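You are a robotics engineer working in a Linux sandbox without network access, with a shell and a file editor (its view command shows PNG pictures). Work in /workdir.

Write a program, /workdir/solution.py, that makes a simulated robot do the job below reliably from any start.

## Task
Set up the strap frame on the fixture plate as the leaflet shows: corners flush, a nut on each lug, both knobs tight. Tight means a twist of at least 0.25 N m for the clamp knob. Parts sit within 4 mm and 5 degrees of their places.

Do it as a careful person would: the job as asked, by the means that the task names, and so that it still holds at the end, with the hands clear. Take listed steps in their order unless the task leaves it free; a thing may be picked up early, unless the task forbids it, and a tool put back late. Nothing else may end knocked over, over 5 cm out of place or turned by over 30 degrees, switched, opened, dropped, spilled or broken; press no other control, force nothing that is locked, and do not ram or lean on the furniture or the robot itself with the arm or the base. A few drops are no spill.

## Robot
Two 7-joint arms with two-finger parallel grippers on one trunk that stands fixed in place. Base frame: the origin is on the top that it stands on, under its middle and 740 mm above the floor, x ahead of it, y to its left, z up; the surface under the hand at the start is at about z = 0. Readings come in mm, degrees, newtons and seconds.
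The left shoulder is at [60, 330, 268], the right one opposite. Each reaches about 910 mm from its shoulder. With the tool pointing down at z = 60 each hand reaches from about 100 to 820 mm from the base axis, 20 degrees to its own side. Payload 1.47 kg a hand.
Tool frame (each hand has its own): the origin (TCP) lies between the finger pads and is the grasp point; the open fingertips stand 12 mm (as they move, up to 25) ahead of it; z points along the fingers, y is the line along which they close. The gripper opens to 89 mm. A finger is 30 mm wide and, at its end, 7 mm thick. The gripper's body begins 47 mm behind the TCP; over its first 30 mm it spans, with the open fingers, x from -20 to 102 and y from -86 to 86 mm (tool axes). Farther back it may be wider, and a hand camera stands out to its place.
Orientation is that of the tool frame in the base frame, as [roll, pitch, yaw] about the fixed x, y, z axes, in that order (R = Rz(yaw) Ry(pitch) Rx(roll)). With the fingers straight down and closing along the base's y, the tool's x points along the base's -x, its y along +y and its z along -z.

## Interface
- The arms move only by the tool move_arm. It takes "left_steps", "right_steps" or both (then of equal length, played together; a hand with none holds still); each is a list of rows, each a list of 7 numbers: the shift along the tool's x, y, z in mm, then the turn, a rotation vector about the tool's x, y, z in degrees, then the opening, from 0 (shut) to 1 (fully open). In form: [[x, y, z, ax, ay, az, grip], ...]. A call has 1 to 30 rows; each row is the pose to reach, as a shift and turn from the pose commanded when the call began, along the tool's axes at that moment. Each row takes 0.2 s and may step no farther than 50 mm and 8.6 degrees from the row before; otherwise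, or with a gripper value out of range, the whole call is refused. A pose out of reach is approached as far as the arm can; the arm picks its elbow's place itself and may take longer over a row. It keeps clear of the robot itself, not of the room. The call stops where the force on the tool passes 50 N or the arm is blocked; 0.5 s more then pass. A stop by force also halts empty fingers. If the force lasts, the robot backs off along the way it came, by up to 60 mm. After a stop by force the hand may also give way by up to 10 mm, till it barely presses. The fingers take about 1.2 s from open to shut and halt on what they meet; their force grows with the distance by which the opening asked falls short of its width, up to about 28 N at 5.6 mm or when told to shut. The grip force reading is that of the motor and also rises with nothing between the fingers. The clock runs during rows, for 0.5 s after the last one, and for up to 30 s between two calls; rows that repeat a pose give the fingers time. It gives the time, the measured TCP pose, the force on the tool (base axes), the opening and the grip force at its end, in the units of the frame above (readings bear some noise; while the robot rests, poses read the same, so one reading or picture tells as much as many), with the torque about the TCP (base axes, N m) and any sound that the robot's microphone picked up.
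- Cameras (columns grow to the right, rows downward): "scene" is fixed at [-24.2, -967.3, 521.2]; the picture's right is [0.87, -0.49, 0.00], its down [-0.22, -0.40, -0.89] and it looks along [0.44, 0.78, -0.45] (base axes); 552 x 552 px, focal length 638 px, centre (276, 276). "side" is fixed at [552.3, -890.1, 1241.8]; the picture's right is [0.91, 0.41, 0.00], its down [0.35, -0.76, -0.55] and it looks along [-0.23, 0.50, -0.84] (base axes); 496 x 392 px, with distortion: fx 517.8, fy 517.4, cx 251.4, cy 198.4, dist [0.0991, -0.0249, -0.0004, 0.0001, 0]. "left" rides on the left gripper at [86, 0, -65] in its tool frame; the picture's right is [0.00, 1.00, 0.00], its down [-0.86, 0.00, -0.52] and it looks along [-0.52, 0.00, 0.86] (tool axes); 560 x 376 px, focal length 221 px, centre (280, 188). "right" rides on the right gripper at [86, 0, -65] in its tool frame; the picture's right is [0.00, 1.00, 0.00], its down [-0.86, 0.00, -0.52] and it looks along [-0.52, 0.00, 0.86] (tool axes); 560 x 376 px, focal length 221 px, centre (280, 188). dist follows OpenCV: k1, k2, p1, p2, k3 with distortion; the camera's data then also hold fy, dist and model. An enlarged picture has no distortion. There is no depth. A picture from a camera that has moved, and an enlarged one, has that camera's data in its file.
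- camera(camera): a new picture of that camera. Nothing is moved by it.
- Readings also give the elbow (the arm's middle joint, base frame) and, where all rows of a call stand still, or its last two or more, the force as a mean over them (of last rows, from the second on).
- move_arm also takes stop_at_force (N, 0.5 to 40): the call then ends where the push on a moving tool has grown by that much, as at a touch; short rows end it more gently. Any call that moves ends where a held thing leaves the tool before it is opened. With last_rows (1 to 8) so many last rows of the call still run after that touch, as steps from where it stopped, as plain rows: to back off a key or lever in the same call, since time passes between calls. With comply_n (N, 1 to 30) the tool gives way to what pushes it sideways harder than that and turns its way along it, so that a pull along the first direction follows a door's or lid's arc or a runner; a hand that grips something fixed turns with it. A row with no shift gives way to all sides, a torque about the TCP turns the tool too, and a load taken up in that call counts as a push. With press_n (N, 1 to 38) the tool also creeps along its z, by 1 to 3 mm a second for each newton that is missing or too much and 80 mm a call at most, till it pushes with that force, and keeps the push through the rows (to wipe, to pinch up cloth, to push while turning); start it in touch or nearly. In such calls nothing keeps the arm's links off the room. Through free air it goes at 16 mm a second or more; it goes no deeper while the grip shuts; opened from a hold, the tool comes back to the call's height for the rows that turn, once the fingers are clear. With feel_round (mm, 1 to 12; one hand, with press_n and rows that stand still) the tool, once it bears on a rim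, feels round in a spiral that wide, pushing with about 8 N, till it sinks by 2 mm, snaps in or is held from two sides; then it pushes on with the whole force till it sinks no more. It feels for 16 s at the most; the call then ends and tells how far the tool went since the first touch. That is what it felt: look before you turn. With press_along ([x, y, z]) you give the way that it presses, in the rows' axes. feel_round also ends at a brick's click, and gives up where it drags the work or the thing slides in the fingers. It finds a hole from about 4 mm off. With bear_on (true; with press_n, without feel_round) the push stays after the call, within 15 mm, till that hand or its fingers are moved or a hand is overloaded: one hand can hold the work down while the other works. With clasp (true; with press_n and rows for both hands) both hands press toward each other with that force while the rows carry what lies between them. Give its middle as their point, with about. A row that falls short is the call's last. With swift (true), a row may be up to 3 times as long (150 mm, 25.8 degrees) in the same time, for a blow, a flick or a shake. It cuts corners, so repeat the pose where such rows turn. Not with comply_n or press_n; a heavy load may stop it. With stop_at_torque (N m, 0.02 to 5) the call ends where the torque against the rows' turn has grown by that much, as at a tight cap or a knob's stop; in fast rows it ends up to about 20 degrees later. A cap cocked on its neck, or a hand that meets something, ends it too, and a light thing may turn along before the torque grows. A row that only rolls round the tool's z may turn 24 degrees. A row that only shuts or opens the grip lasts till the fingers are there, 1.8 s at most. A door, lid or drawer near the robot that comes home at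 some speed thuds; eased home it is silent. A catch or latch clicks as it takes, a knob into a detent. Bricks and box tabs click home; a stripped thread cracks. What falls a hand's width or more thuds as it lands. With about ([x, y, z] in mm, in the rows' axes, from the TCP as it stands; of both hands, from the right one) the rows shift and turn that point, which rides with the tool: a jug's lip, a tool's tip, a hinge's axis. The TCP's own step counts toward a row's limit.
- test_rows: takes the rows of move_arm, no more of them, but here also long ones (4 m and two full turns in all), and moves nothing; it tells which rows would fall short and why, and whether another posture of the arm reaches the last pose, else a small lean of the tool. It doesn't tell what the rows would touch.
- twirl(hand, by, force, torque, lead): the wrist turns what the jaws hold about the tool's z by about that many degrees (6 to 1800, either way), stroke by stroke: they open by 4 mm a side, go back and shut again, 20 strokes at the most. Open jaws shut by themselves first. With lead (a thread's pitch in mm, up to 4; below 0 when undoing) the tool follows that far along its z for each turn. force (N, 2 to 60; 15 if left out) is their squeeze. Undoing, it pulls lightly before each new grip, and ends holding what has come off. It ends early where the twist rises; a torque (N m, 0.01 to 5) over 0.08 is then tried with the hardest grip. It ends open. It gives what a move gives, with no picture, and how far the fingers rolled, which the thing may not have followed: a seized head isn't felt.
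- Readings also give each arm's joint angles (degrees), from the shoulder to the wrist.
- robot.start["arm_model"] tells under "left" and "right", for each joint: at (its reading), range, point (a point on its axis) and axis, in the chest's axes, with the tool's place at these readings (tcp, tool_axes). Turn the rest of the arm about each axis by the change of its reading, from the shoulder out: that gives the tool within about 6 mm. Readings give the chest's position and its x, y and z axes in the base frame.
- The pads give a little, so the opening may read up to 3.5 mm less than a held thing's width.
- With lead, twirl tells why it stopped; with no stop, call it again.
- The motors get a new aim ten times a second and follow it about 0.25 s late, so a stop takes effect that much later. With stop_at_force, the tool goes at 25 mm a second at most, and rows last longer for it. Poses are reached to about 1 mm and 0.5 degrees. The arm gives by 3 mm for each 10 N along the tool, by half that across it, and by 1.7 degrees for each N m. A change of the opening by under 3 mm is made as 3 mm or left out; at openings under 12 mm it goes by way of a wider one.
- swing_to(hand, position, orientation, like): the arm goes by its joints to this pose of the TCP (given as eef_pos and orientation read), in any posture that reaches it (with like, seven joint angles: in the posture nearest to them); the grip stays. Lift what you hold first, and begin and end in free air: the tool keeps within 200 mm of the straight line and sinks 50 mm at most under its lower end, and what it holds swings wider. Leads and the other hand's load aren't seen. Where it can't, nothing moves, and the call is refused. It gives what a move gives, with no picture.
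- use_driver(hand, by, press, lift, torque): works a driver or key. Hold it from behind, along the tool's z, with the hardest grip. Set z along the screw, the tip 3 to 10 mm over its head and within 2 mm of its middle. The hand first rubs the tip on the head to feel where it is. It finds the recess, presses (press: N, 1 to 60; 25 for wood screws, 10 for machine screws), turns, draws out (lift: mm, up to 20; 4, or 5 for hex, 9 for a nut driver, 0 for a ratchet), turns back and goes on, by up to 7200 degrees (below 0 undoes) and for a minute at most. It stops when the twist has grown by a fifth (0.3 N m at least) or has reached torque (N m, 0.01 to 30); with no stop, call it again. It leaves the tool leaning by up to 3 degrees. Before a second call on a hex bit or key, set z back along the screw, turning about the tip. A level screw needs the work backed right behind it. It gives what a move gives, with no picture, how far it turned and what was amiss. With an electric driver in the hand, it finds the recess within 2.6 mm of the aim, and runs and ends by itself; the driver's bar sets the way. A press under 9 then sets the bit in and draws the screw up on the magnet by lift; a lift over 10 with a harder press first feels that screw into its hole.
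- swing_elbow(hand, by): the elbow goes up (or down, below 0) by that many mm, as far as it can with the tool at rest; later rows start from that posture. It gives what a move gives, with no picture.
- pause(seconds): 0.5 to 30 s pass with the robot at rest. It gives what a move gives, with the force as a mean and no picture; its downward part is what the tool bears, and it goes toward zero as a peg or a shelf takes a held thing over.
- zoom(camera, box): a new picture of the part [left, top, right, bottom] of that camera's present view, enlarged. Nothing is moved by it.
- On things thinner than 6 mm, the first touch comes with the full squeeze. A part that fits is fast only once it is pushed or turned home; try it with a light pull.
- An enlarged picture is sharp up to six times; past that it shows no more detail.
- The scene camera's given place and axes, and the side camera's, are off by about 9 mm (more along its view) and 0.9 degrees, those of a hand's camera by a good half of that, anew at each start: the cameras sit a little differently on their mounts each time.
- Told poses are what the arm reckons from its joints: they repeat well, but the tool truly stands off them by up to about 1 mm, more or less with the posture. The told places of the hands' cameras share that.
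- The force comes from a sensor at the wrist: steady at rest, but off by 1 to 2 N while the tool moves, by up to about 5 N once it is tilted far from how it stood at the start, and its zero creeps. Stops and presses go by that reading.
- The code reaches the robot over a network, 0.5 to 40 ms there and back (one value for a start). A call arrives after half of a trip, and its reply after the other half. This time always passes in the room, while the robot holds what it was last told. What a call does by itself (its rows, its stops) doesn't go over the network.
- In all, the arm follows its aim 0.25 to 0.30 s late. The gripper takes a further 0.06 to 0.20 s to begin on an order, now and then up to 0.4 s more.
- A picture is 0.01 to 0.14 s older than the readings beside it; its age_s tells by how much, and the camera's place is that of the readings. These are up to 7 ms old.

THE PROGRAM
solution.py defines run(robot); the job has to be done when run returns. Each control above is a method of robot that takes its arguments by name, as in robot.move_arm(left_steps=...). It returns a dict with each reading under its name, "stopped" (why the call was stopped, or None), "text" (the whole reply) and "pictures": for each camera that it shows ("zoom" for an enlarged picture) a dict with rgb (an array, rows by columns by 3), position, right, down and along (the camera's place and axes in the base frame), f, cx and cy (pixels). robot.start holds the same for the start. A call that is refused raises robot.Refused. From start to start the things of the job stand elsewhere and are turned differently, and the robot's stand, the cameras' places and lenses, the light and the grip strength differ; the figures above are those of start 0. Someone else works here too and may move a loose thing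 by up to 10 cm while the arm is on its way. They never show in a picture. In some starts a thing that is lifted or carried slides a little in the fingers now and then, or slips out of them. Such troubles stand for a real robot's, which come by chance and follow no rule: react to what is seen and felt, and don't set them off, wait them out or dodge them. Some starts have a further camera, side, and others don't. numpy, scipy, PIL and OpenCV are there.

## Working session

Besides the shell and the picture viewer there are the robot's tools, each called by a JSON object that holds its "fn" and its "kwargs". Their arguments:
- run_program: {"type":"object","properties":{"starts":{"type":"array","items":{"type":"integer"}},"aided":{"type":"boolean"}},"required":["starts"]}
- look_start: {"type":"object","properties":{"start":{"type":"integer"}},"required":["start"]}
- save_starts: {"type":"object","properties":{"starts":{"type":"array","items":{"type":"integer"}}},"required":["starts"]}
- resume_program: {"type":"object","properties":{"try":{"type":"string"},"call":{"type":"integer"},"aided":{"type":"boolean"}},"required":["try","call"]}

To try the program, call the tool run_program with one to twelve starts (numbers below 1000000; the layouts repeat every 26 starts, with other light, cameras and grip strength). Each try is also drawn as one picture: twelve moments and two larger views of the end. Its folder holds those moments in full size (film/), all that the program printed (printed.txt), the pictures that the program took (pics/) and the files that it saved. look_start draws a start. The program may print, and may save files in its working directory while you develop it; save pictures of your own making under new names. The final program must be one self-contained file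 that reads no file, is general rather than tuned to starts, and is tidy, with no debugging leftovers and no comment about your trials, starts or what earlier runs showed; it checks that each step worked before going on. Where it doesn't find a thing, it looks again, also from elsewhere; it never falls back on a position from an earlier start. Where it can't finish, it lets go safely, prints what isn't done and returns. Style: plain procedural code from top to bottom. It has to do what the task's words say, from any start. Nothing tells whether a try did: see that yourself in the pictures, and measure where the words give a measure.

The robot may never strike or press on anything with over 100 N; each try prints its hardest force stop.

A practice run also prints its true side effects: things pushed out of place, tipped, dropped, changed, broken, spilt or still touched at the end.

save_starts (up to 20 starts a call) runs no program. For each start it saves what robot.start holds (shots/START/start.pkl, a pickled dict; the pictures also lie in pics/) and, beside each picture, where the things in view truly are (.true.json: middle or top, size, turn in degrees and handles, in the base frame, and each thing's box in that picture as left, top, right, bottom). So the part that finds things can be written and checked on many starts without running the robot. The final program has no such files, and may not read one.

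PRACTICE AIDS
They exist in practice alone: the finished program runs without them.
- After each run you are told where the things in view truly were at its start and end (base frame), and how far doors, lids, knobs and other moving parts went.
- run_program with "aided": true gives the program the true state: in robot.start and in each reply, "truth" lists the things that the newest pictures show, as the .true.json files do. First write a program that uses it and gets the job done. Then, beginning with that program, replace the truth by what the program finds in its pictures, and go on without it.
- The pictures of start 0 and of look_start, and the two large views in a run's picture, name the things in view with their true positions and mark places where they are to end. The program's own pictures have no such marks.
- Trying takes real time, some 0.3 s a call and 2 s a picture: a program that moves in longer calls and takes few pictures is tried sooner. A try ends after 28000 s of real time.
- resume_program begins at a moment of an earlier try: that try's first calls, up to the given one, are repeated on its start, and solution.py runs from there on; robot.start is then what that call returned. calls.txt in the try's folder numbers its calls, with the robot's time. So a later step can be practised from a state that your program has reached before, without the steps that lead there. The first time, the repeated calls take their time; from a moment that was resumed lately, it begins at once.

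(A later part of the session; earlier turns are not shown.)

```bash
cd /workdir; cat dev/p3_arm.py
```

```text
# ---------------------------------------------------------------- the arms' reach and room

SIDES = {'left': 1, 'right': -1}
FULL_OPENING = 89
HIGH = 150


def chain(hand, angles):
    """For rows of joint angles: the tool's poses, and a point and the axis of each joint."""
    model, n = job.robot.start['arm_model'][hand], len(angles)
    axes, place = np.tile(np.eye(3), (n, 1, 1)), np.tile(job.robot.start['chest position'], (n, 1))
    points, hinges = [], []
    for point, hinge, change in zip(np.array(model['point']), np.array(model['axis']), (angles - model['at']).T):
        points.append(axes @ point + place)
        hinges.append(axes @ hinge)
        axes = axes @ turn(np.outer(change, hinge / norm(hinge)))
        place = points[-1] - axes @ point
    poses = np.tile(np.eye(4), (n, 1, 1))
    poses[:, :3, :3], poses[:, :3, 3] = axes @ np.transpose(model['tool_axes']), axes @ model['tcp'] + place
    return poses, np.stack(points, 1), np.stack(hinges, 1)


def shoulder(hand):
    return np.add(job.robot.start['chest position'], job.robot.start['arm_model'][hand]['point'][0])


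def postures(hand, poses, seeds=None):
    """Joint angles with the elbow up for tool poses, and how far each keeps from its ends (below 0: out of reach)."""
    model, poses = job.robot.start['arm_model'][hand], np.array(poses)
    low, high = (np.array(model['range']) + (4, -4)).T
    angles = seeds
    if seeds is None:
        angles = np.tile((0.0, -10, 0, 50, 0, 60, 0), (len(poses), 1))
        angles[:, 0] = heading((poses[:, :3, 3] - 150 * poses[:, :3, 2] - shoulder(hand)).T) * model['axis'][0][2]
        reached, _, hinges = chain(hand, angles)
        have, want = reached[:, :3, 1], poses[:, :3, 1]
        angles[:, 6] = heading(((have * want).sum(1), (np.cross(have, want) * hinges[:, 6]).sum(1)))
    for k in range(45):
        reached, points, hinges = chain(hand, angles)
        miss = np.hstack([(poses - reached)[:, :3, 3] / 300,
                          np.radians(rotvec_of(poses[:, :3, :3] @ reached[:, :3, :3].transpose(0, 2, 1)))])
        rates = np.concatenate([np.cross(hinges, reached[:, None, :3, 3] - points) / 300, hinges], 2)
        solve = rates @ inv(rates.transpose(0, 2, 1) @ rates + 1e-3 * np.eye(6))
        ease = 0.3 * (np.clip(angles, low + 15, high - 15) - angles) - angles * (0, 0, 0.15, 0, 0.05, 0, 0)
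        ease = np.radians(ease) * (k < 35)
        step = np.degrees(np.einsum('nij,nj->ni', solve, miss - np.einsum('nij,ni->nj', rates, ease)) + ease)
        angles = np.clip(angles + step / np.maximum(1, np.abs(step).max(1, keepdims=True) / 15), low, high)
    room = np.minimum(angles - low, high - angles).min(1)
    return angles, np.where((norm(miss, axis=1) < 0.003) & links_clear(hand, reached, points), room, -1)


def links_clear(hand, poses, points):
    """Whether the forearm, the wrist and the camera keep off the bench, the other arm and the tall things."""
    links = np.concatenate([np.linspace(points[:, 3], points[:, 4], 6), points[None, :, 6]])
    other, = (shoulder(name)[:2] for name in SIDES if name != hand)
    clear = ((links[..., 2] > 110) & (norm((links[..., :2] - other) / (210, 165), axis=2) > 1)).all(0)
    clear &= norm(((poses @ job.lens[hand]['mount'][:, 3])[:, :2] - other) / (160, 125), axis=1) > 1
    for thing in job.things:
        if thing['kind'] in ('leaflet', 'stand'):
            clear &= (depth_in(thing, links) < -65).all(0)
    return clear


def all_but(*left_out):
    return without(job.things, *left_out)


def obstacles(*left_out):
    points = np.vstack([skin_points(thing) for thing in all_but(*left_out)])
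    return by_y(points[points[:, 2] > 1])


def clearance(T, boxes, points, bench=0):
    """The least distance of boxes that ride on a pose from points, sorted by y, and from the bench, up to 30."""
    boxes = np.array(boxes)
    middles, halves = boxes.mean(1), (boxes[:, 1] - boxes[:, 0]) / 2
    centres, spans = apply(T, middles), halves @ np.abs(T[:3, :3].T)
    low, high = (centres - spans).min(0), (centres + spans).max(0)
    least = min(30, low[2] - bench)
    if least > 0:
        points = points[slice(*np.searchsorted(points[:, 1], (low[1] - least, high[1] + least)))]
        local = apply(inv(T), points[((points > low - least) & (points < high + least)).all(1)])
        local = local[((local > boxes.min((0, 1)) - least) & (local < boxes.max((0, 1)) + least)).all(1)]
        outside = np.maximum(np.abs(local - middles[:, None]) - halves[:, None], 0)
        least = min(least, np.sqrt(np.einsum('ijk,ijk->ij', outside, outside).min(initial=1e6)))
    return least


def hand_room(hand, T, points):
    """The clearance of a hand at a pose, with its present opening and with what it holds."""
    width = job.reading[hand + '_grip_width']
    room = clearance(T, finger_boxes(width, width) + BODY_BOXES, points)
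    if job.held:
        room = min(room, clearance(T @ job.held['in_hand'], [SHAPES[job.held['kind']]['bounds']], points))
    return room


# ---------------------------------------------------------------- moving

def call(control, **arguments):
    reply = getattr(job.robot, control)(**arguments)
    job.reading.update(reply)
    return reply


def tool(hand):
    axes = Rotation.from_euler('xyz', job.reading[hand + '_orientation'], degrees=True).as_matrix()
    return pose(job.reading[hand + '_eef_pos'], axes)


def rows_through(hand, poses, step=45):
    rows, last = [], job.aim[hand]
    for T in poses:
        shift, twist = (T - last)[:3, 3], rotvec_of(T[:3, :3] @ last[:3, :3].T)
        n = int(max(norm(shift) / step, norm(twist) / 8)) + 1
        for part in np.arange(1, n + 1) / n:
            row = inv(job.aim[hand]) @ pose(last[:3, 3] + part * shift, turn(part * twist) @ last[:3, :3])
            rows.append([*row[:3, 3], *rotvec_of(row[:3, :3]), job.opening[hand] / FULL_OPENING])
        last = T
    return {hand + '_steps': np.array(rows).tolist()}


def settle(hand, T, reply):
    """Notes where a move has left the hand and checks that it still has its load. Tells whether it got there."""
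    distance, angle = apart(tool(hand), T)
    arrived = not reply['stopped'] and distance < 2.5 and angle < 2
    job.aim[hand] = T if arrived else tool(hand)
    if job.held:
        job.held['pose'] = tool(hand) @ job.held['in_hand']
        if job.reading[hand + '_grip_width'] < max(job.held['width'] - 4.5, 0.6) or 'left the' in str(reply['stopped']):
            lost, job.held = job.held, None
            lost['sure'] = 0
            raise Trouble(f"the {lost['kind']} has slipped out of the fingers")
    return arrived


def move(hand, *poses, step=45, **options):
    return settle(hand, poses[-1], call('move_arm', **rows_through(hand, poses, step), **options))


def feel(hand, T, force):
    """Goes slowly to a pose, or till the hand or its load touches something."""
    start, way = job.aim[hand][:3, 3], (T - job.aim[hand])[:3, 3]
    arrived = move(hand, T, step=max(2.5, norm(way) / 25), stop_at_force=force)
    if not arrived:
        job.aim[hand] = pose(start + way * ((tool(hand)[:3, 3] - start) @ way) / (way @ way), T[:3, :3])
    return arrived


def centre_on(hand, T):
    """Takes out what the joints fall short of a pose, sideways."""
    for _ in range(3):
        miss = (T - tool(hand))[:2, 3]
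        if norm(miss) < 0.45 or not feel(hand, flat(*miss) @ job.aim[hand], 6):
            return


def set_grip(hand, width):
    job.opening[hand] = min(width, FULL_OPENING)
    move(hand, job.aim[hand])


def swing(hand, T, angles):
    orientation = Rotation.from_matrix(T[:3, :3]).as_euler('xyz', degrees=True)
    reply = call('swing_to', hand=hand, position=T[:3, 3].tolist(), orientation=orientation.tolist(),
                 like=angles.tolist())
    call('pause', seconds=0.5)
    return settle(hand, T, reply)


def clear_swing(hand, start, end, points):
    """Poses and joint angles along a swing between two postures. None if something is in its way."""
    path = np.linspace(start, end, 12 * (int(abs(end[0] - start[0]) / 65) + 1) + 1)
    poses, joints, _ = chain(hand, path)
    fouls = ~links_clear(hand, poses, joints)
    if fouls[fouls.argmin():].any():
        return None
    gaps = [hand_room(hand, P, points) for P in poses]
    if min(gaps) < min(22, gaps[0] - 3, gaps[-1] - 3) or min(gaps[2:]) <= 0:
        return None
    return list(zip(poses[12:-1:12], path[12:-1:12]))


def aloft(hand, T, part):
    """The pose that lies this part of the way from T to the open space over the bench, fingers down."""
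    out = (np.clip(T[0, 3], 290, 400), T[1, 3]) - shoulder(hand)[:2]
    place = (*shoulder(hand)[:2] + out / norm(out) * np.clip(norm(out), 320, 540), 350)
    righting = np.degrees(np.cross(T[:3, 2], (0, 0, -1)))
    return pose(T[:3, 3] + part * (place - T[:3, 3]), turn(part * righting) @ T[:3, :3])


def route_to(hand, T, by_open_space):
    """The poses and joint angles of the fewest swings that take a hand to a pose. None if there is no way."""
    here, points, legs = tool(hand), obstacles(job.held), {}
    out = T[:2, 3] + here[:2, 3] - 2 * shoulder(hand)[:2]
    stops = [here, raised(here, 90), aloft(hand, here, 0.45), aloft(hand, here, 1),
             pose((*shoulder(hand)[:2] + 380 * out / norm(out), 350), hand_axes(heading(out) + 180, 0)),
             aloft(hand, T, 1), aloft(hand, T, 0.45), raised(T, 90), T]
    angles, room = postures(hand, stops)
    angles[0] = job.reading[hand + '_joint angles']

    def leg(a, b):
        if (a, b) not in legs:
            legs[a, b] = clear_swing(hand, angles[a], angles[b], points) if min(room[b], room[8]) >= 0 else None
        return legs[a, b]

    for between in (picked for n in range(6) for picked in combinations(range(1, 8), n)):
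        route = list(zip((0, *between), (*between, 8)))
        if (not by_open_space or {3, 5} <= set(between)) and all(leg(a, b) is not None for a, b in route):
            return [stop for a, b in route for stop in leg(a, b) + [(stops[b], angles[b])]]
    return None


def travel(hand, T):
    """Takes a hand through free air to a pose. Tells whether it got there."""
    for by_open_space in (False, True):
        route = route_to(hand, T, by_open_space)
        try:
            return bool(route) and all(swing(hand, *stop) for stop in route)
        except job.robot.Refused:
            continue
    return False


def overhead(T):
    """The pose in free air from which a hand comes down to T."""
    rise, back = max(0, HIGH - T[2, 3]), -T[:2, 2]
    return flat(*back * 0.6 * rise * min(1, 0.5 / max(norm(back), 0.01))) @ backed(T, rise)


def rise(hand):
    """Straight up off the work, then on into free air."""
    T = job.aim[hand]
    if T[2, 3] < 120:
        move(hand, backed(T, min(50, HIGH - T[2, 3])), overhead(T), step=25)


def park(hand):
    rise(hand)
    set_grip(hand, 0)
    side = SIDES[hand]
    rest = pose(shoulder(hand) + (0, side * 440, -8), hand_axes(-10 * side, 0))
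    if not (travel(hand, rest) or travel(hand, rest)):
        raise Trouble(f'the {hand} arm has no way to its rest')


def use(hand):
    """Gives this hand the bench; the other one waits at its side."""
    for other in job.out - {hand}:
        park(other)
    job.out = {hand}


# ---------------------------------------------------------------- looking

def zoom(hand, corners):
    return job.robot.zoom(camera=hand, box=[float(value) for value in corners])['pictures']['zoom']


def view_of(hand, picture):
    return make_view(picture, hand, tool(hand), job.reading[hand + '_grip_width'])


def wide_view(hand):
    return view_of(hand, zoom(hand, (0, 0, *job.lens[hand]['size'])))


def panorama(hand):
    """The whole view at twice the size, joined from four enlarged pictures."""
    wide, (w, h) = wide_view(hand)['rgb'], job.lens[hand]['size'] // 2
    corners = [(x, y) for y in (0, h) for x in (0, w)]
    pictures = [zoom(hand, (x, y, x + w, y + h)) for x, y in corners]
    tiles = [cv2.convertScaleAbs(picture['rgb'], alpha=wide[y:y + h, x:x + w].mean() / picture['rgb'].mean())
             for picture, (x, y) in zip(pictures, corners)]
    return view_of(hand, dict(pictures[0], rgb=np.vstack([np.hstack(tiles[:2]), np.hstack(tiles[2:])])))


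def close_view(hand, thing, margin=8):
    """An enlarged picture of a thing and the margin round it."""
    lens = dict(job.lens[hand], eye=tool(hand) @ job.lens[hand]['mount'] @ job.camera_fix[hand])
    corners = apply(thing['pose'], SHAPES[thing['kind']]['corners'])
    uv = pixels(lens, box(*np.transpose([corners.min(0) - margin, corners.max(0) + margin])))
    low, high = np.clip(uv.min(0), 0, lens['size']), np.clip(uv.max(0), 0, lens['size'])
    half = lens['size'] / 2 * np.clip(((high - low) / lens['size']).max(), 0.2, 1)
    middle = np.clip((low + high) / 2, half, lens['size'] - half)
    return view_of(hand, zoom(hand, (*middle - half, *middle + half)))


def look_from(hand, eye, yaw, tilt):
    """Brings the camera to a place, or to the nearest one that it can take. Tells whether it got there."""
    out = np.subtract(eye[:2], shoulder(hand)[:2])
    poses, points = [], obstacles()
    for lift, least in ((0, 250), (0, 330), (70, 330)):
        for aside in (0, 20, -20, 40, -40):
            axes = hand_axes(yaw + aside, tilt)
            place = (*shoulder(hand)[:2] + out / norm(out) * max(norm(out), least), eye[2] + lift)
            poses.append(pose(place - axes @ job.lens[hand]['mount'][:3, 3], axes))
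    usable = [T for T, room in zip(poses, postures(hand, poses)[1])
              if room > 6 and T[2, 3] > 120 and hand_room(hand, T, points) > 25]
    return any(travel(hand, T) for T in usable[:3])


def look_round(hand, point, distance, take, stops=((45, 25), (140, 5), (225, 22), (310, 5))):
    """Views of a point from several sides."""
    use(hand)
    rise(hand)
    set_grip(hand, 0)
    views = []
    for side, tilt in stops:
        yaw = heading(point - shoulder(hand)) + side
        if look_from(hand, point - distance * hand_axes(yaw, tilt) @ (-0.42, 0, 0.91), yaw, tilt):
            views.append(take(hand))
    return views


def look_over_side(hand, aside=0):
    """Views of this hand's half of the bench."""
    use(hand)
    rise(hand)
    set_grip(hand, 0)
    views, middle = [], job.things[0]['pose'][1, 3]
    for x, y, yaw, tilt in ((300, 170, 0, 38), (300, 470, 0, 38), (450, 440, 180, 27), (400, 160, 180, 27)):
        if look_from(hand, (x, middle + SIDES[hand] * (y - aside), 400), yaw + aside, tilt):
            views.append(panorama(hand))
    return views
```

```bash
cd /workdir; cat dev/p2_vision.py
```

```text
# ---------------------------------------------------------------- fitting shapes to pictures

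def make_view(picture, hand, tool_pose, width):
    """A picture with its camera's pose, as told and as calibrated, and the fingers that are in the way."""
    axes = Rotation.from_matrix(np.array([picture['right'], picture['down'], picture['along']]).T).as_matrix()
    told = pose(picture['position'], axes)
    fingers = [apply(tool_pose, box(*(corners + ((-1,), (1,))).T)) for corners in finger_boxes(width, width)]
    return dict(rgb=picture['rgb'], told=told, eye=told @ job.camera_fix[hand], hand=hand, f=picture['f'],
                centre=np.array((picture['cx'], picture['cy'])), size=np.array(picture['rgb'].shape[1::-1]),
                fingers=fingers, finger_hulls=[planes_of(piece) for piece in fingers], cache={})


def pixels(view, points):
    local = apply(inv(view['eye']), points)
    return view['centre'] + view['f'] * local[..., :2] / np.maximum(local[..., 2:], 1)


def hidden(points, eye, hulls):
    """Which points lie behind or inside one of the convex hulls, seen from the eye."""
    out = np.zeros(len(points), bool)
    for planes in hulls:
        rate = (eye - points) @ planes[:, :3].T + 1e-9
        crossing = -(points @ planes[:, :3].T + planes[:, 3] + 0.15) / rate
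        enter = np.where(rate < 0, crossing, -np.inf).max(1)
        leave = np.where(rate > 0, crossing, np.inf).min(1)
        out |= (enter < leave) & (leave > 0) & (enter < 1)
    return out


def in_sight(view, points, others):
    """Which points the view shows, past the fingers and the other things."""
    uv, eye = pixels(view, points), view['eye'][:3, 3]
    seen = ((uv > 4) & (uv < view['size'] - 4)).all(1) & ~hidden(points, eye, view['finger_hulls'])
    rays = (points - eye) / norm(points - eye, axis=1)[:, None]
    for other in others:
        model, back = SHAPES[other['kind']], inv(other['pose'])
        near = seen & (norm(np.cross(rays, middle_of(other) - eye), axis=1) < model['radius'])
        if near.any():
            seen[near] = ~hidden(apply(back, points[near]), apply(back, eye), model['hulls'])
    return seen


def without(things, *left_out):
    return [thing for thing in things if not any(thing is other for other in left_out)]


def middle_of(thing):
    return apply(thing['pose'], SHAPES[thing['kind']]['middle'])


def edges_from(eye, model, most):
    """Which of a shape's edge points show from a place in its own frame, and the weights of all."""
    front1, front2 = (((eye - model['point']) * model[side]).sum(1) > 0 for side in ('n1', 'n2'))
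    weight = np.where(front1 != front2, 1.0, model['crease'] * front1)
    keep = np.flatnonzero(weight)
    keep = keep[::len(keep) // most + 1]
    return keep[~hidden(model['point'][keep], eye, model['hulls'])], weight


def outline(view, model, T, others, most=600):
    """The edge points that the view should show: places, pixels, normals in the picture and weights."""
    keep, weight = edges_from(apply(inv(T), view['eye'][:3, 3]), model, most)
    keep = keep[in_sight(view, apply(T, model['point'][keep]), others)]
    points = apply(T, model['point'][keep])
    uv = pixels(view, points)
    tangent = (pixels(view, points + 0.01 * model['along'][keep] @ T[:3, :3].T) - uv) * 100
    length = norm(tangent, axis=1) + 1e-6
    return points, uv, tangent[:, ::-1] * (-1, 1) / length[:, None], weight[keep] * length


def edge_strength(view, uv, normal, step, reach):
    """The contrast across each edge point, at so many steps to either side of it."""
    level = int(np.clip(np.log2(step) + 0.5, 0, 3))
    if 'pyramid' not in view['cache']:
        pyramid = view['cache']['pyramid'] = [cv2.GaussianBlur(view['rgb'].astype(np.float32), (0, 0), 0.7)]
        for _ in range(3):
            pyramid.append(cv2.pyrDown(pyramid[-1]))
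    line = uv[:, None] - 0.5 + normal[:, None] * np.arange(-reach - 1, reach + 2)[:, None] * step
    slide = normal[:, None, ::-1] * (1.2 * step, -1.2 * step)
    colour = sum(cv2.remap(view['cache']['pyramid'][level], np.float32((line + k * slide) / 2 ** level), None,
                           cv2.INTER_LINEAR, borderMode=cv2.BORDER_REPLICATE) for k in (-1, 0, 1)) / 3
    slope = colour[:, 2:] - colour[:, :-2]
    return np.sqrt(slope.mean(2) ** 2 + 3 * slope.var(2)) / (colour.mean((1, 2))[:, None] + 25)


def edge_readings(views, model, T, basis, others, scale, reach):
    """For all edge points: how they shift with the pose, the contrast round them and their weight."""
    shifts, strengths, weights = [np.zeros((0, 6))], [np.zeros((0, 2 * reach + 1))], [np.zeros(0)]
    for view in views:
        points, uv, normal, weight = outline(view, model, T, others)
        if len(points) >= 8:
            arm = points - apply(T, model['middle'])
            motion = basis[:3].T[:, None] + np.cross(np.radians(basis[3:].T)[:, None], arm)
            shift = ((pixels(view, points + 0.001 * motion) - uv) * normal).sum(2).T * 1000
            step = max(1.0, np.percentile(norm(shift, axis=1), 90) * scale / 7)
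            shifts.append(shift / step)
            strengths.append(edge_strength(view, uv, normal, step, reach))
            weights.append(weight / max(2 * step, weight.mean()))
    return np.vstack(shifts), np.vstack(strengths), np.concatenate(weights)


TRIALS = np.vstack([np.zeros(6), np.random.default_rng(0).uniform(-1, 1, (1200, 6))])


def fit(views, kind, T, spread, others=(), axes=np.eye(3), rounds=4):
    """Moves a pose, by about its spread along and round the axes, till the shape's edges lie on the
    pictures' edges. Gives the pose and the share of the outline that was found."""
    model, spread = SHAPES[kind], np.array(spread, float)
    basis, free = np.kron(np.eye(2), axes) * spread, spread > 0
    moved, share = np.zeros(6), 0.0
    for scale in [0.5 ** k for k in range(rounds)] + [0, 0, 0]:
        reach = 10 if scale else 4
        shift, strength, weight = edge_readings(views, model, T, basis, others, scale, reach)
        rows = np.arange(len(shift))
        if not len(rows):
            return T, 0.0
        if scale:
            response = strength / (strength + 0.12) * weight[:, None] / weight.sum()
            response[:, [0, -1]] = np.median(response, axis=1)[:, None]
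            trials = TRIALS * scale * free
            at = np.clip(np.rint(trials @ shift.T).astype(int) + reach, 0, 2 * reach)
            change = trials[(response[rows, at].sum(1) - 0.01 * ((trials + moved) ** 2).sum(1)).argmax()]
        else:
            inner = strength[:, 1:-1]
            peaks = inner * (inner >= strength[:, :-2]) * (inner >= strength[:, 2:])
            best = (peaks * np.exp(-np.arange(1 - reach, reach) ** 2 / 8)).argmax(1)
            before, top, after = (strength[rows, best + k] for k in range(3))
            offset = best + 1 - reach + np.clip((after - before) / (2 * (2 * top - before - after) + 1e-6), -0.5, 0.5)
            trust = weight * peaks[rows, best] ** 2 / (top ** 2 + 0.06 ** 2)
            change = np.zeros(6)
            for _ in range(5):
                w = trust / (1 + (offset - shift @ change) ** 2) ** 2
                change = np.linalg.solve(shift.T @ (shift * w[:, None]) + 4 * np.eye(6),
                                         shift.T @ (w * offset) - 4 * moved)
            share = (trust / (1 + ((offset - shift @ change) / 1.5) ** 4)).sum() / weight.sum()
        moved += change
        twist, middle = basis @ change, apply(T, model['middle'])
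        T = pose(middle + twist[:3], turn(twist[3:])) @ pose(-middle) @ T
    return T, share


def edge_hits(view, uv, normal):
    """From 0 to 1, how clearly a picture shows an edge at each point."""
    across = edge_strength(view, uv, normal, 1.0, 2)
    along = edge_strength(view, uv, normal[:, ::-1] * (1, -1), 1.0, 1).mean(1)
    inner = across[:, 1:-1]
    clear = np.maximum((inner * (inner >= across[:, :-2]) * (inner >= across[:, 2:])).max(1) - along, 0)
    return clear ** 2 / (clear ** 2 + 0.04 ** 2)


def known_edges(view, things, low=-np.inf, high=np.inf):
    """The joint outline that the plate and the parts among the things should show, between two pixels of a view."""
    outlines = []
    for thing in things:
        if thing['kind'] in WAYS or 'plate' in thing['kind']:
            key = thing['kind'], thing['pose'].tobytes()
            if key not in view['cache']:
                view['cache'][key] = outline(view, SHAPES[thing['kind']], thing['pose'], (), 3000)
            outlines.append(view['cache'][key])
    points, uv, normal, weight = (np.concatenate(part) for part in zip(*outlines))
    keep = ((uv > low) & (uv < high)).all(1)
    keep[keep] = in_sight(view, points[keep], things)
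    return points[keep], uv[keep], normal[keep], weight[keep]


def own_share(views, thing, others):
    """How much of a thing's outline the views show. Edges that other things account for do not count,
    and those of them that show where the thing would hide them count against it."""
    found, total = 0, 1e-6
    for view in views:
        _, uv, normal, weight = outline(view, SHAPES[thing['kind']], thing['pose'], others)
        if len(uv) < 8:
            continue
        gap = 3 * max(1, view['f'] / norm(view['eye'][:3, 3] - middle_of(thing)))
        points, known_uv, known_normal, known_weight = known_edges(view, others, uv.min(0) - gap, uv.max(0) + gap)
        mine, theirs = (np.column_stack([place / gap, across[:, 0] ** 2 - across[:, 1] ** 2, 2 * across.prod(1)])
                        for place, across in ((uv, normal), (known_uv, known_normal)))
        own = cKDTree(theirs).query(mine)[0] > 1
        covered = ~in_sight(view, points, [thing]) & (cKDTree(mine).query(theirs)[0] > 1)
        found += (weight * own) @ edge_hits(view, uv, normal)
        total += weight @ np.where(own, 1, 0.25)
        if covered.any():
            found -= 0.5 * known_weight[covered] @ edge_hits(view, known_uv[covered], known_normal[covered])
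    return found / total


def calibrate(views, plate):
    """Finds how one hand's camera sits on its mount, from its views of the plate. Gives the plate's pose."""
    marks, sightings = np.array([(x, y, 0) for x, y in HOLES], float), []
    for view in views:
        seen = in_sight(view, apply(plate, marks), ())
        if seen.sum() >= 10:
            T, _ = fit([view], 'plate', plate, (20, 20, 18, 0, 0, 2))
            T, share = fit([view], 'plate', T, (3, 3, 3, 1.2, 1.2, 1.2), rounds=2)
            if share > 0.55:
                sightings.append((view, marks[seen], pixels(view, apply(T, marks[seen]))))
    if len(sightings) < 3:
        raise Trouble('the plate shows in too few pictures')

    def misses(values):
        fix, T = pose(values[:3], turn(values[3:6])), flat(*values[6:])
        return np.concatenate([((pixels(dict(view, eye=view['told'] @ fix), apply(T, points)) - seen_at).ravel()
                                * 200 / view['f']) for view, points, seen_at in sightings]
                              + [values[:3] / 8, values[3:6], [3 * (values[8] - PLATE_TOP)]])

    best = least_squares(misses, [0] * 6 + [*plate[:3, 3], heading(plate[:, 0])], loss='soft_l1', f_scale=0.5).x
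    for view in views:
        job.camera_fix[view['hand']] = pose(best[:3], turn(best[3:6]))
        view['eye'] = view['told'] @ job.camera_fix[view['hand']]
    return flat(*best[6:])


# ---------------------------------------------------------------- finding things by colour

CELL = 2.0
BENCH = ((-80, 760), (-780, 780))


def around(point, reach):
    return np.add.outer(point[:2], (-reach, reach))


def ramp(value, low, high):
    return np.clip((value - low) / (high - low), 0, 1)


def tints(view):
    """Per pixel: log brightness, log of red over green and log of blue over green."""
    red, green, blue = np.log(cv2.GaussianBlur(view['rgb'].astype(np.float32), (0, 0), 1.0) + 6).transpose(2, 0, 1)
    return np.dstack([(red + green + blue) / 3, red - green, blue - green])


def finger_mask(view):
    mask = np.zeros(view['rgb'].shape[:2], np.uint8)
    for piece in view['fingers']:
        cv2.fillConvexPoly(mask, cv2.convexHull(pixels(view, piece).astype(np.int32)), 1)
    return cv2.dilate(mask, np.ones((9, 9), np.uint8)) > 0


def learn_table_tint(view):
    """The bench top's tint in this hand's camera: the commonest one among the brighter pixels."""
    values = tints(view)[~finger_mask(view)][::7]
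    values = values[values[:, 0] > np.percentile(values[:, 0], 50)]
    tint = np.median(values, axis=0)
    for _ in range(5):
        tint = np.median(values[norm(values[:, 1:] - tint[1:], axis=1) < 0.08], axis=0)
    job.table_tint[view['hand']] = tint


def colour_map(view, colour):
    """Per pixel, from 0 to 100, how well it matches a colour; -1 where the fingers are."""
    if 'table' not in view['cache']:
        light, red, blue = (tints(view) - job.table_tint[view['hand']]).transpose(2, 0, 1)
        cool = blue - red
        table = ramp(np.abs(cool), 0.2, 0.1) * ramp(light, -1.2, -0.9)
        maps = dict(table=table, any=1 - table,
                    red=ramp(red, 0.4, 0.6),
                    blue=ramp(cool, 0.55, 0.8),
                    wood=ramp(cool, -0.14, -0.24) * ramp(red, 0.6, 0.45),
                    brass=ramp(blue + 0.8 * red, -0.2, -0.4) * ramp(red, 0.02, 0.1),
                    black=ramp(light - 0.4 * ramp(cool, 0.1, 0.2), -0.8, -1.15) * ramp(np.hypot(red, blue), 0.55, 0.4),
                    steel=ramp(cool, 0.08, 0.18) * ramp(cool, 0.7, 0.5) * ramp(light, -1.4, -1.1))
        fingers = finger_mask(view)
        view['cache'].update({name: np.int8(np.where(fingers, -1, 100 * m)) for name, m in maps.items()})
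    return view['cache'][colour]


def looked_up(view, image, points):
    """An image's values where a view shows points, in hundreds; NaN where they are not in the picture."""
    uv = np.float32(pixels(view, points) - 0.5)
    values = cv2.remap(image, uv.reshape(len(uv), -1, 2), None, cv2.INTER_NEAREST, borderValue=-1)
    return np.where(values < 0, np.nan, np.float32(values) / 100).reshape(points.shape[:-1])


def colour_at(view, colour, points):
    return looked_up(view, colour_map(view, colour), points)


def from_above(views, colour, xs, ys, z):
    """For each view, how well the cells of a level plane match a colour."""
    grid = np.stack(np.broadcast_arrays(xs[:, None], ys, z), axis=2)
    return np.array([colour_at(view, colour, grid) for view in views])


def mean_seen(values):
    return np.nansum(values, axis=0) / np.maximum(np.isfinite(values).sum(0), 1)


def depth_in(thing, points):
    """How deep points lie in a thing; below 0, they are at least that far outside."""
    local = apply(inv(thing['pose']), points)
    return np.max([-(local @ planes[:, :3].T + planes[:, 3]).max(-1) for planes in SHAPES[thing['kind']]['hulls']], 0)


def skin_points(thing):
    return apply(thing['pose'], SHAPES[thing['kind']]['skin'])


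def near(thing, others, margin):
    reach = SHAPES[thing['kind']]['radius'] + margin
    return [other for other in others if other is not thing
            and norm(middle_of(other) - middle_of(thing)) < reach + SHAPES[other['kind']]['radius']]


def overlaps(thing, others):
    """Whether a thing would be inside one of the others. An upright pin may be in a hole of the plate."""
    pegged = 'pin' in thing['kind'] and lean(thing['pose']) < 5
    depths = (depth_in(other, skin_points(thing)) for other in near(thing, others, 0)
              if not (pegged and other['kind'] == 'plate'))
    return any((depth > -0.5).mean() > 0.5 or (depth > 3).mean() > 0.05 for depth in depths)


def relief(things, xs, ys):
    """The height of the things over each cell."""
    heights = np.zeros((len(xs), len(ys)), np.float32)
    pieces = [apply(thing['pose'], piece) for thing in things for piece in SHAPES[thing['kind']]['pieces']]
    for piece in sorted(pieces, key=lambda piece: piece[:, 2].max()):
        cells = np.rint((piece[:, 1::-1] - (ys[0], xs[0])) / (xs[1] - xs[0])).astype(np.int32)
        cv2.fillConvexPoly(heights, cv2.convexHull(cells), float(piece[:, 2].max()))
    return heights


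def footprint(kind, T, z):
    """Two filters: the mean over this cut through the shape, and over a ring round it."""
    ticks = CELL * np.arange(-(SHAPES[kind]['radius'] // CELL + 5), SHAPES[kind]['radius'] // CELL + 6)
    inside = depth_in(dict(kind=kind, pose=T), np.stack(np.broadcast_arrays(ticks[:, None], ticks, z), axis=2)) > 0
    ring = (cv2.dilate(inside.astype(np.uint8), np.ones((7, 7), np.uint8)) > 0) & ~inside
    return inside / inside.sum(), ring / ring.sum()


def filtered(cells, kernel):
    return cv2.filter2D(cells.astype(np.float32), -1, kernel.astype(np.float32), borderType=cv2.BORDER_CONSTANT)


def proposals(views, kind, way, region, others, count):
    """The poses, on the bench or on other things, at which a kind's colour shows in its form."""
    rest, period, level, colour = way.pose, way.period, way.level, COLOURS.get(kind, 'steel')
    xs, ys = (np.arange(low, high, CELL) for low, high in region)
    yaws = np.arange(0, period, min(20, 300 / SHAPES[kind]['radius']))
    filters = [footprint(kind, flat(0, 0, 0, yaw) @ rest, level) for yaw in yaws]
    heights, poses = relief(others, xs, ys), []
    open_bench = cv2.dilate(heights, np.ones((11, 11), np.uint8)) == 0
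    for support, low, high in ((0, 0, 8), (16, 8, 30), (45, 30, 60)):
        seen = mean_seen(from_above(views, colour, xs, ys, support + level)) * (heights < support + level + 2)
        busy = np.maximum(seen, open_bench * mean_seen(from_above(views, 'any', xs, ys, support + level)))
        scores = np.array([np.float16(filtered(seen, inside) - 0.9 * filtered(busy, ring)) for inside, ring in filters])
        best = np.float32(scores.max(0)) * (heights >= low) * (heights < high)
        for _ in range(count):
            i, j = np.unravel_index(best.argmax(), best.shape)
            if best[i, j] < 0.2:
                break
            poses.append(flat(xs[i], ys[j], heights[i, j], yaws[scores[:, i, j].argmax()]) @ rest)
            cv2.circle(best, (int(j), int(i)), 9, 0, -1)
    return poses


def colour_share(views, thing, others):
    """How much of a thing's surface shows its colour."""
    colour, skin = COLOURS.get(thing['kind'], 'steel'), skin_points(thing)
    skin = skin[::len(skin) // 300 + 1]
    values = [colour_at(view, colour, skin)[in_sight(view, skin, others)] for view in views]
    return float(mean_seen(np.concatenate(values)))
```

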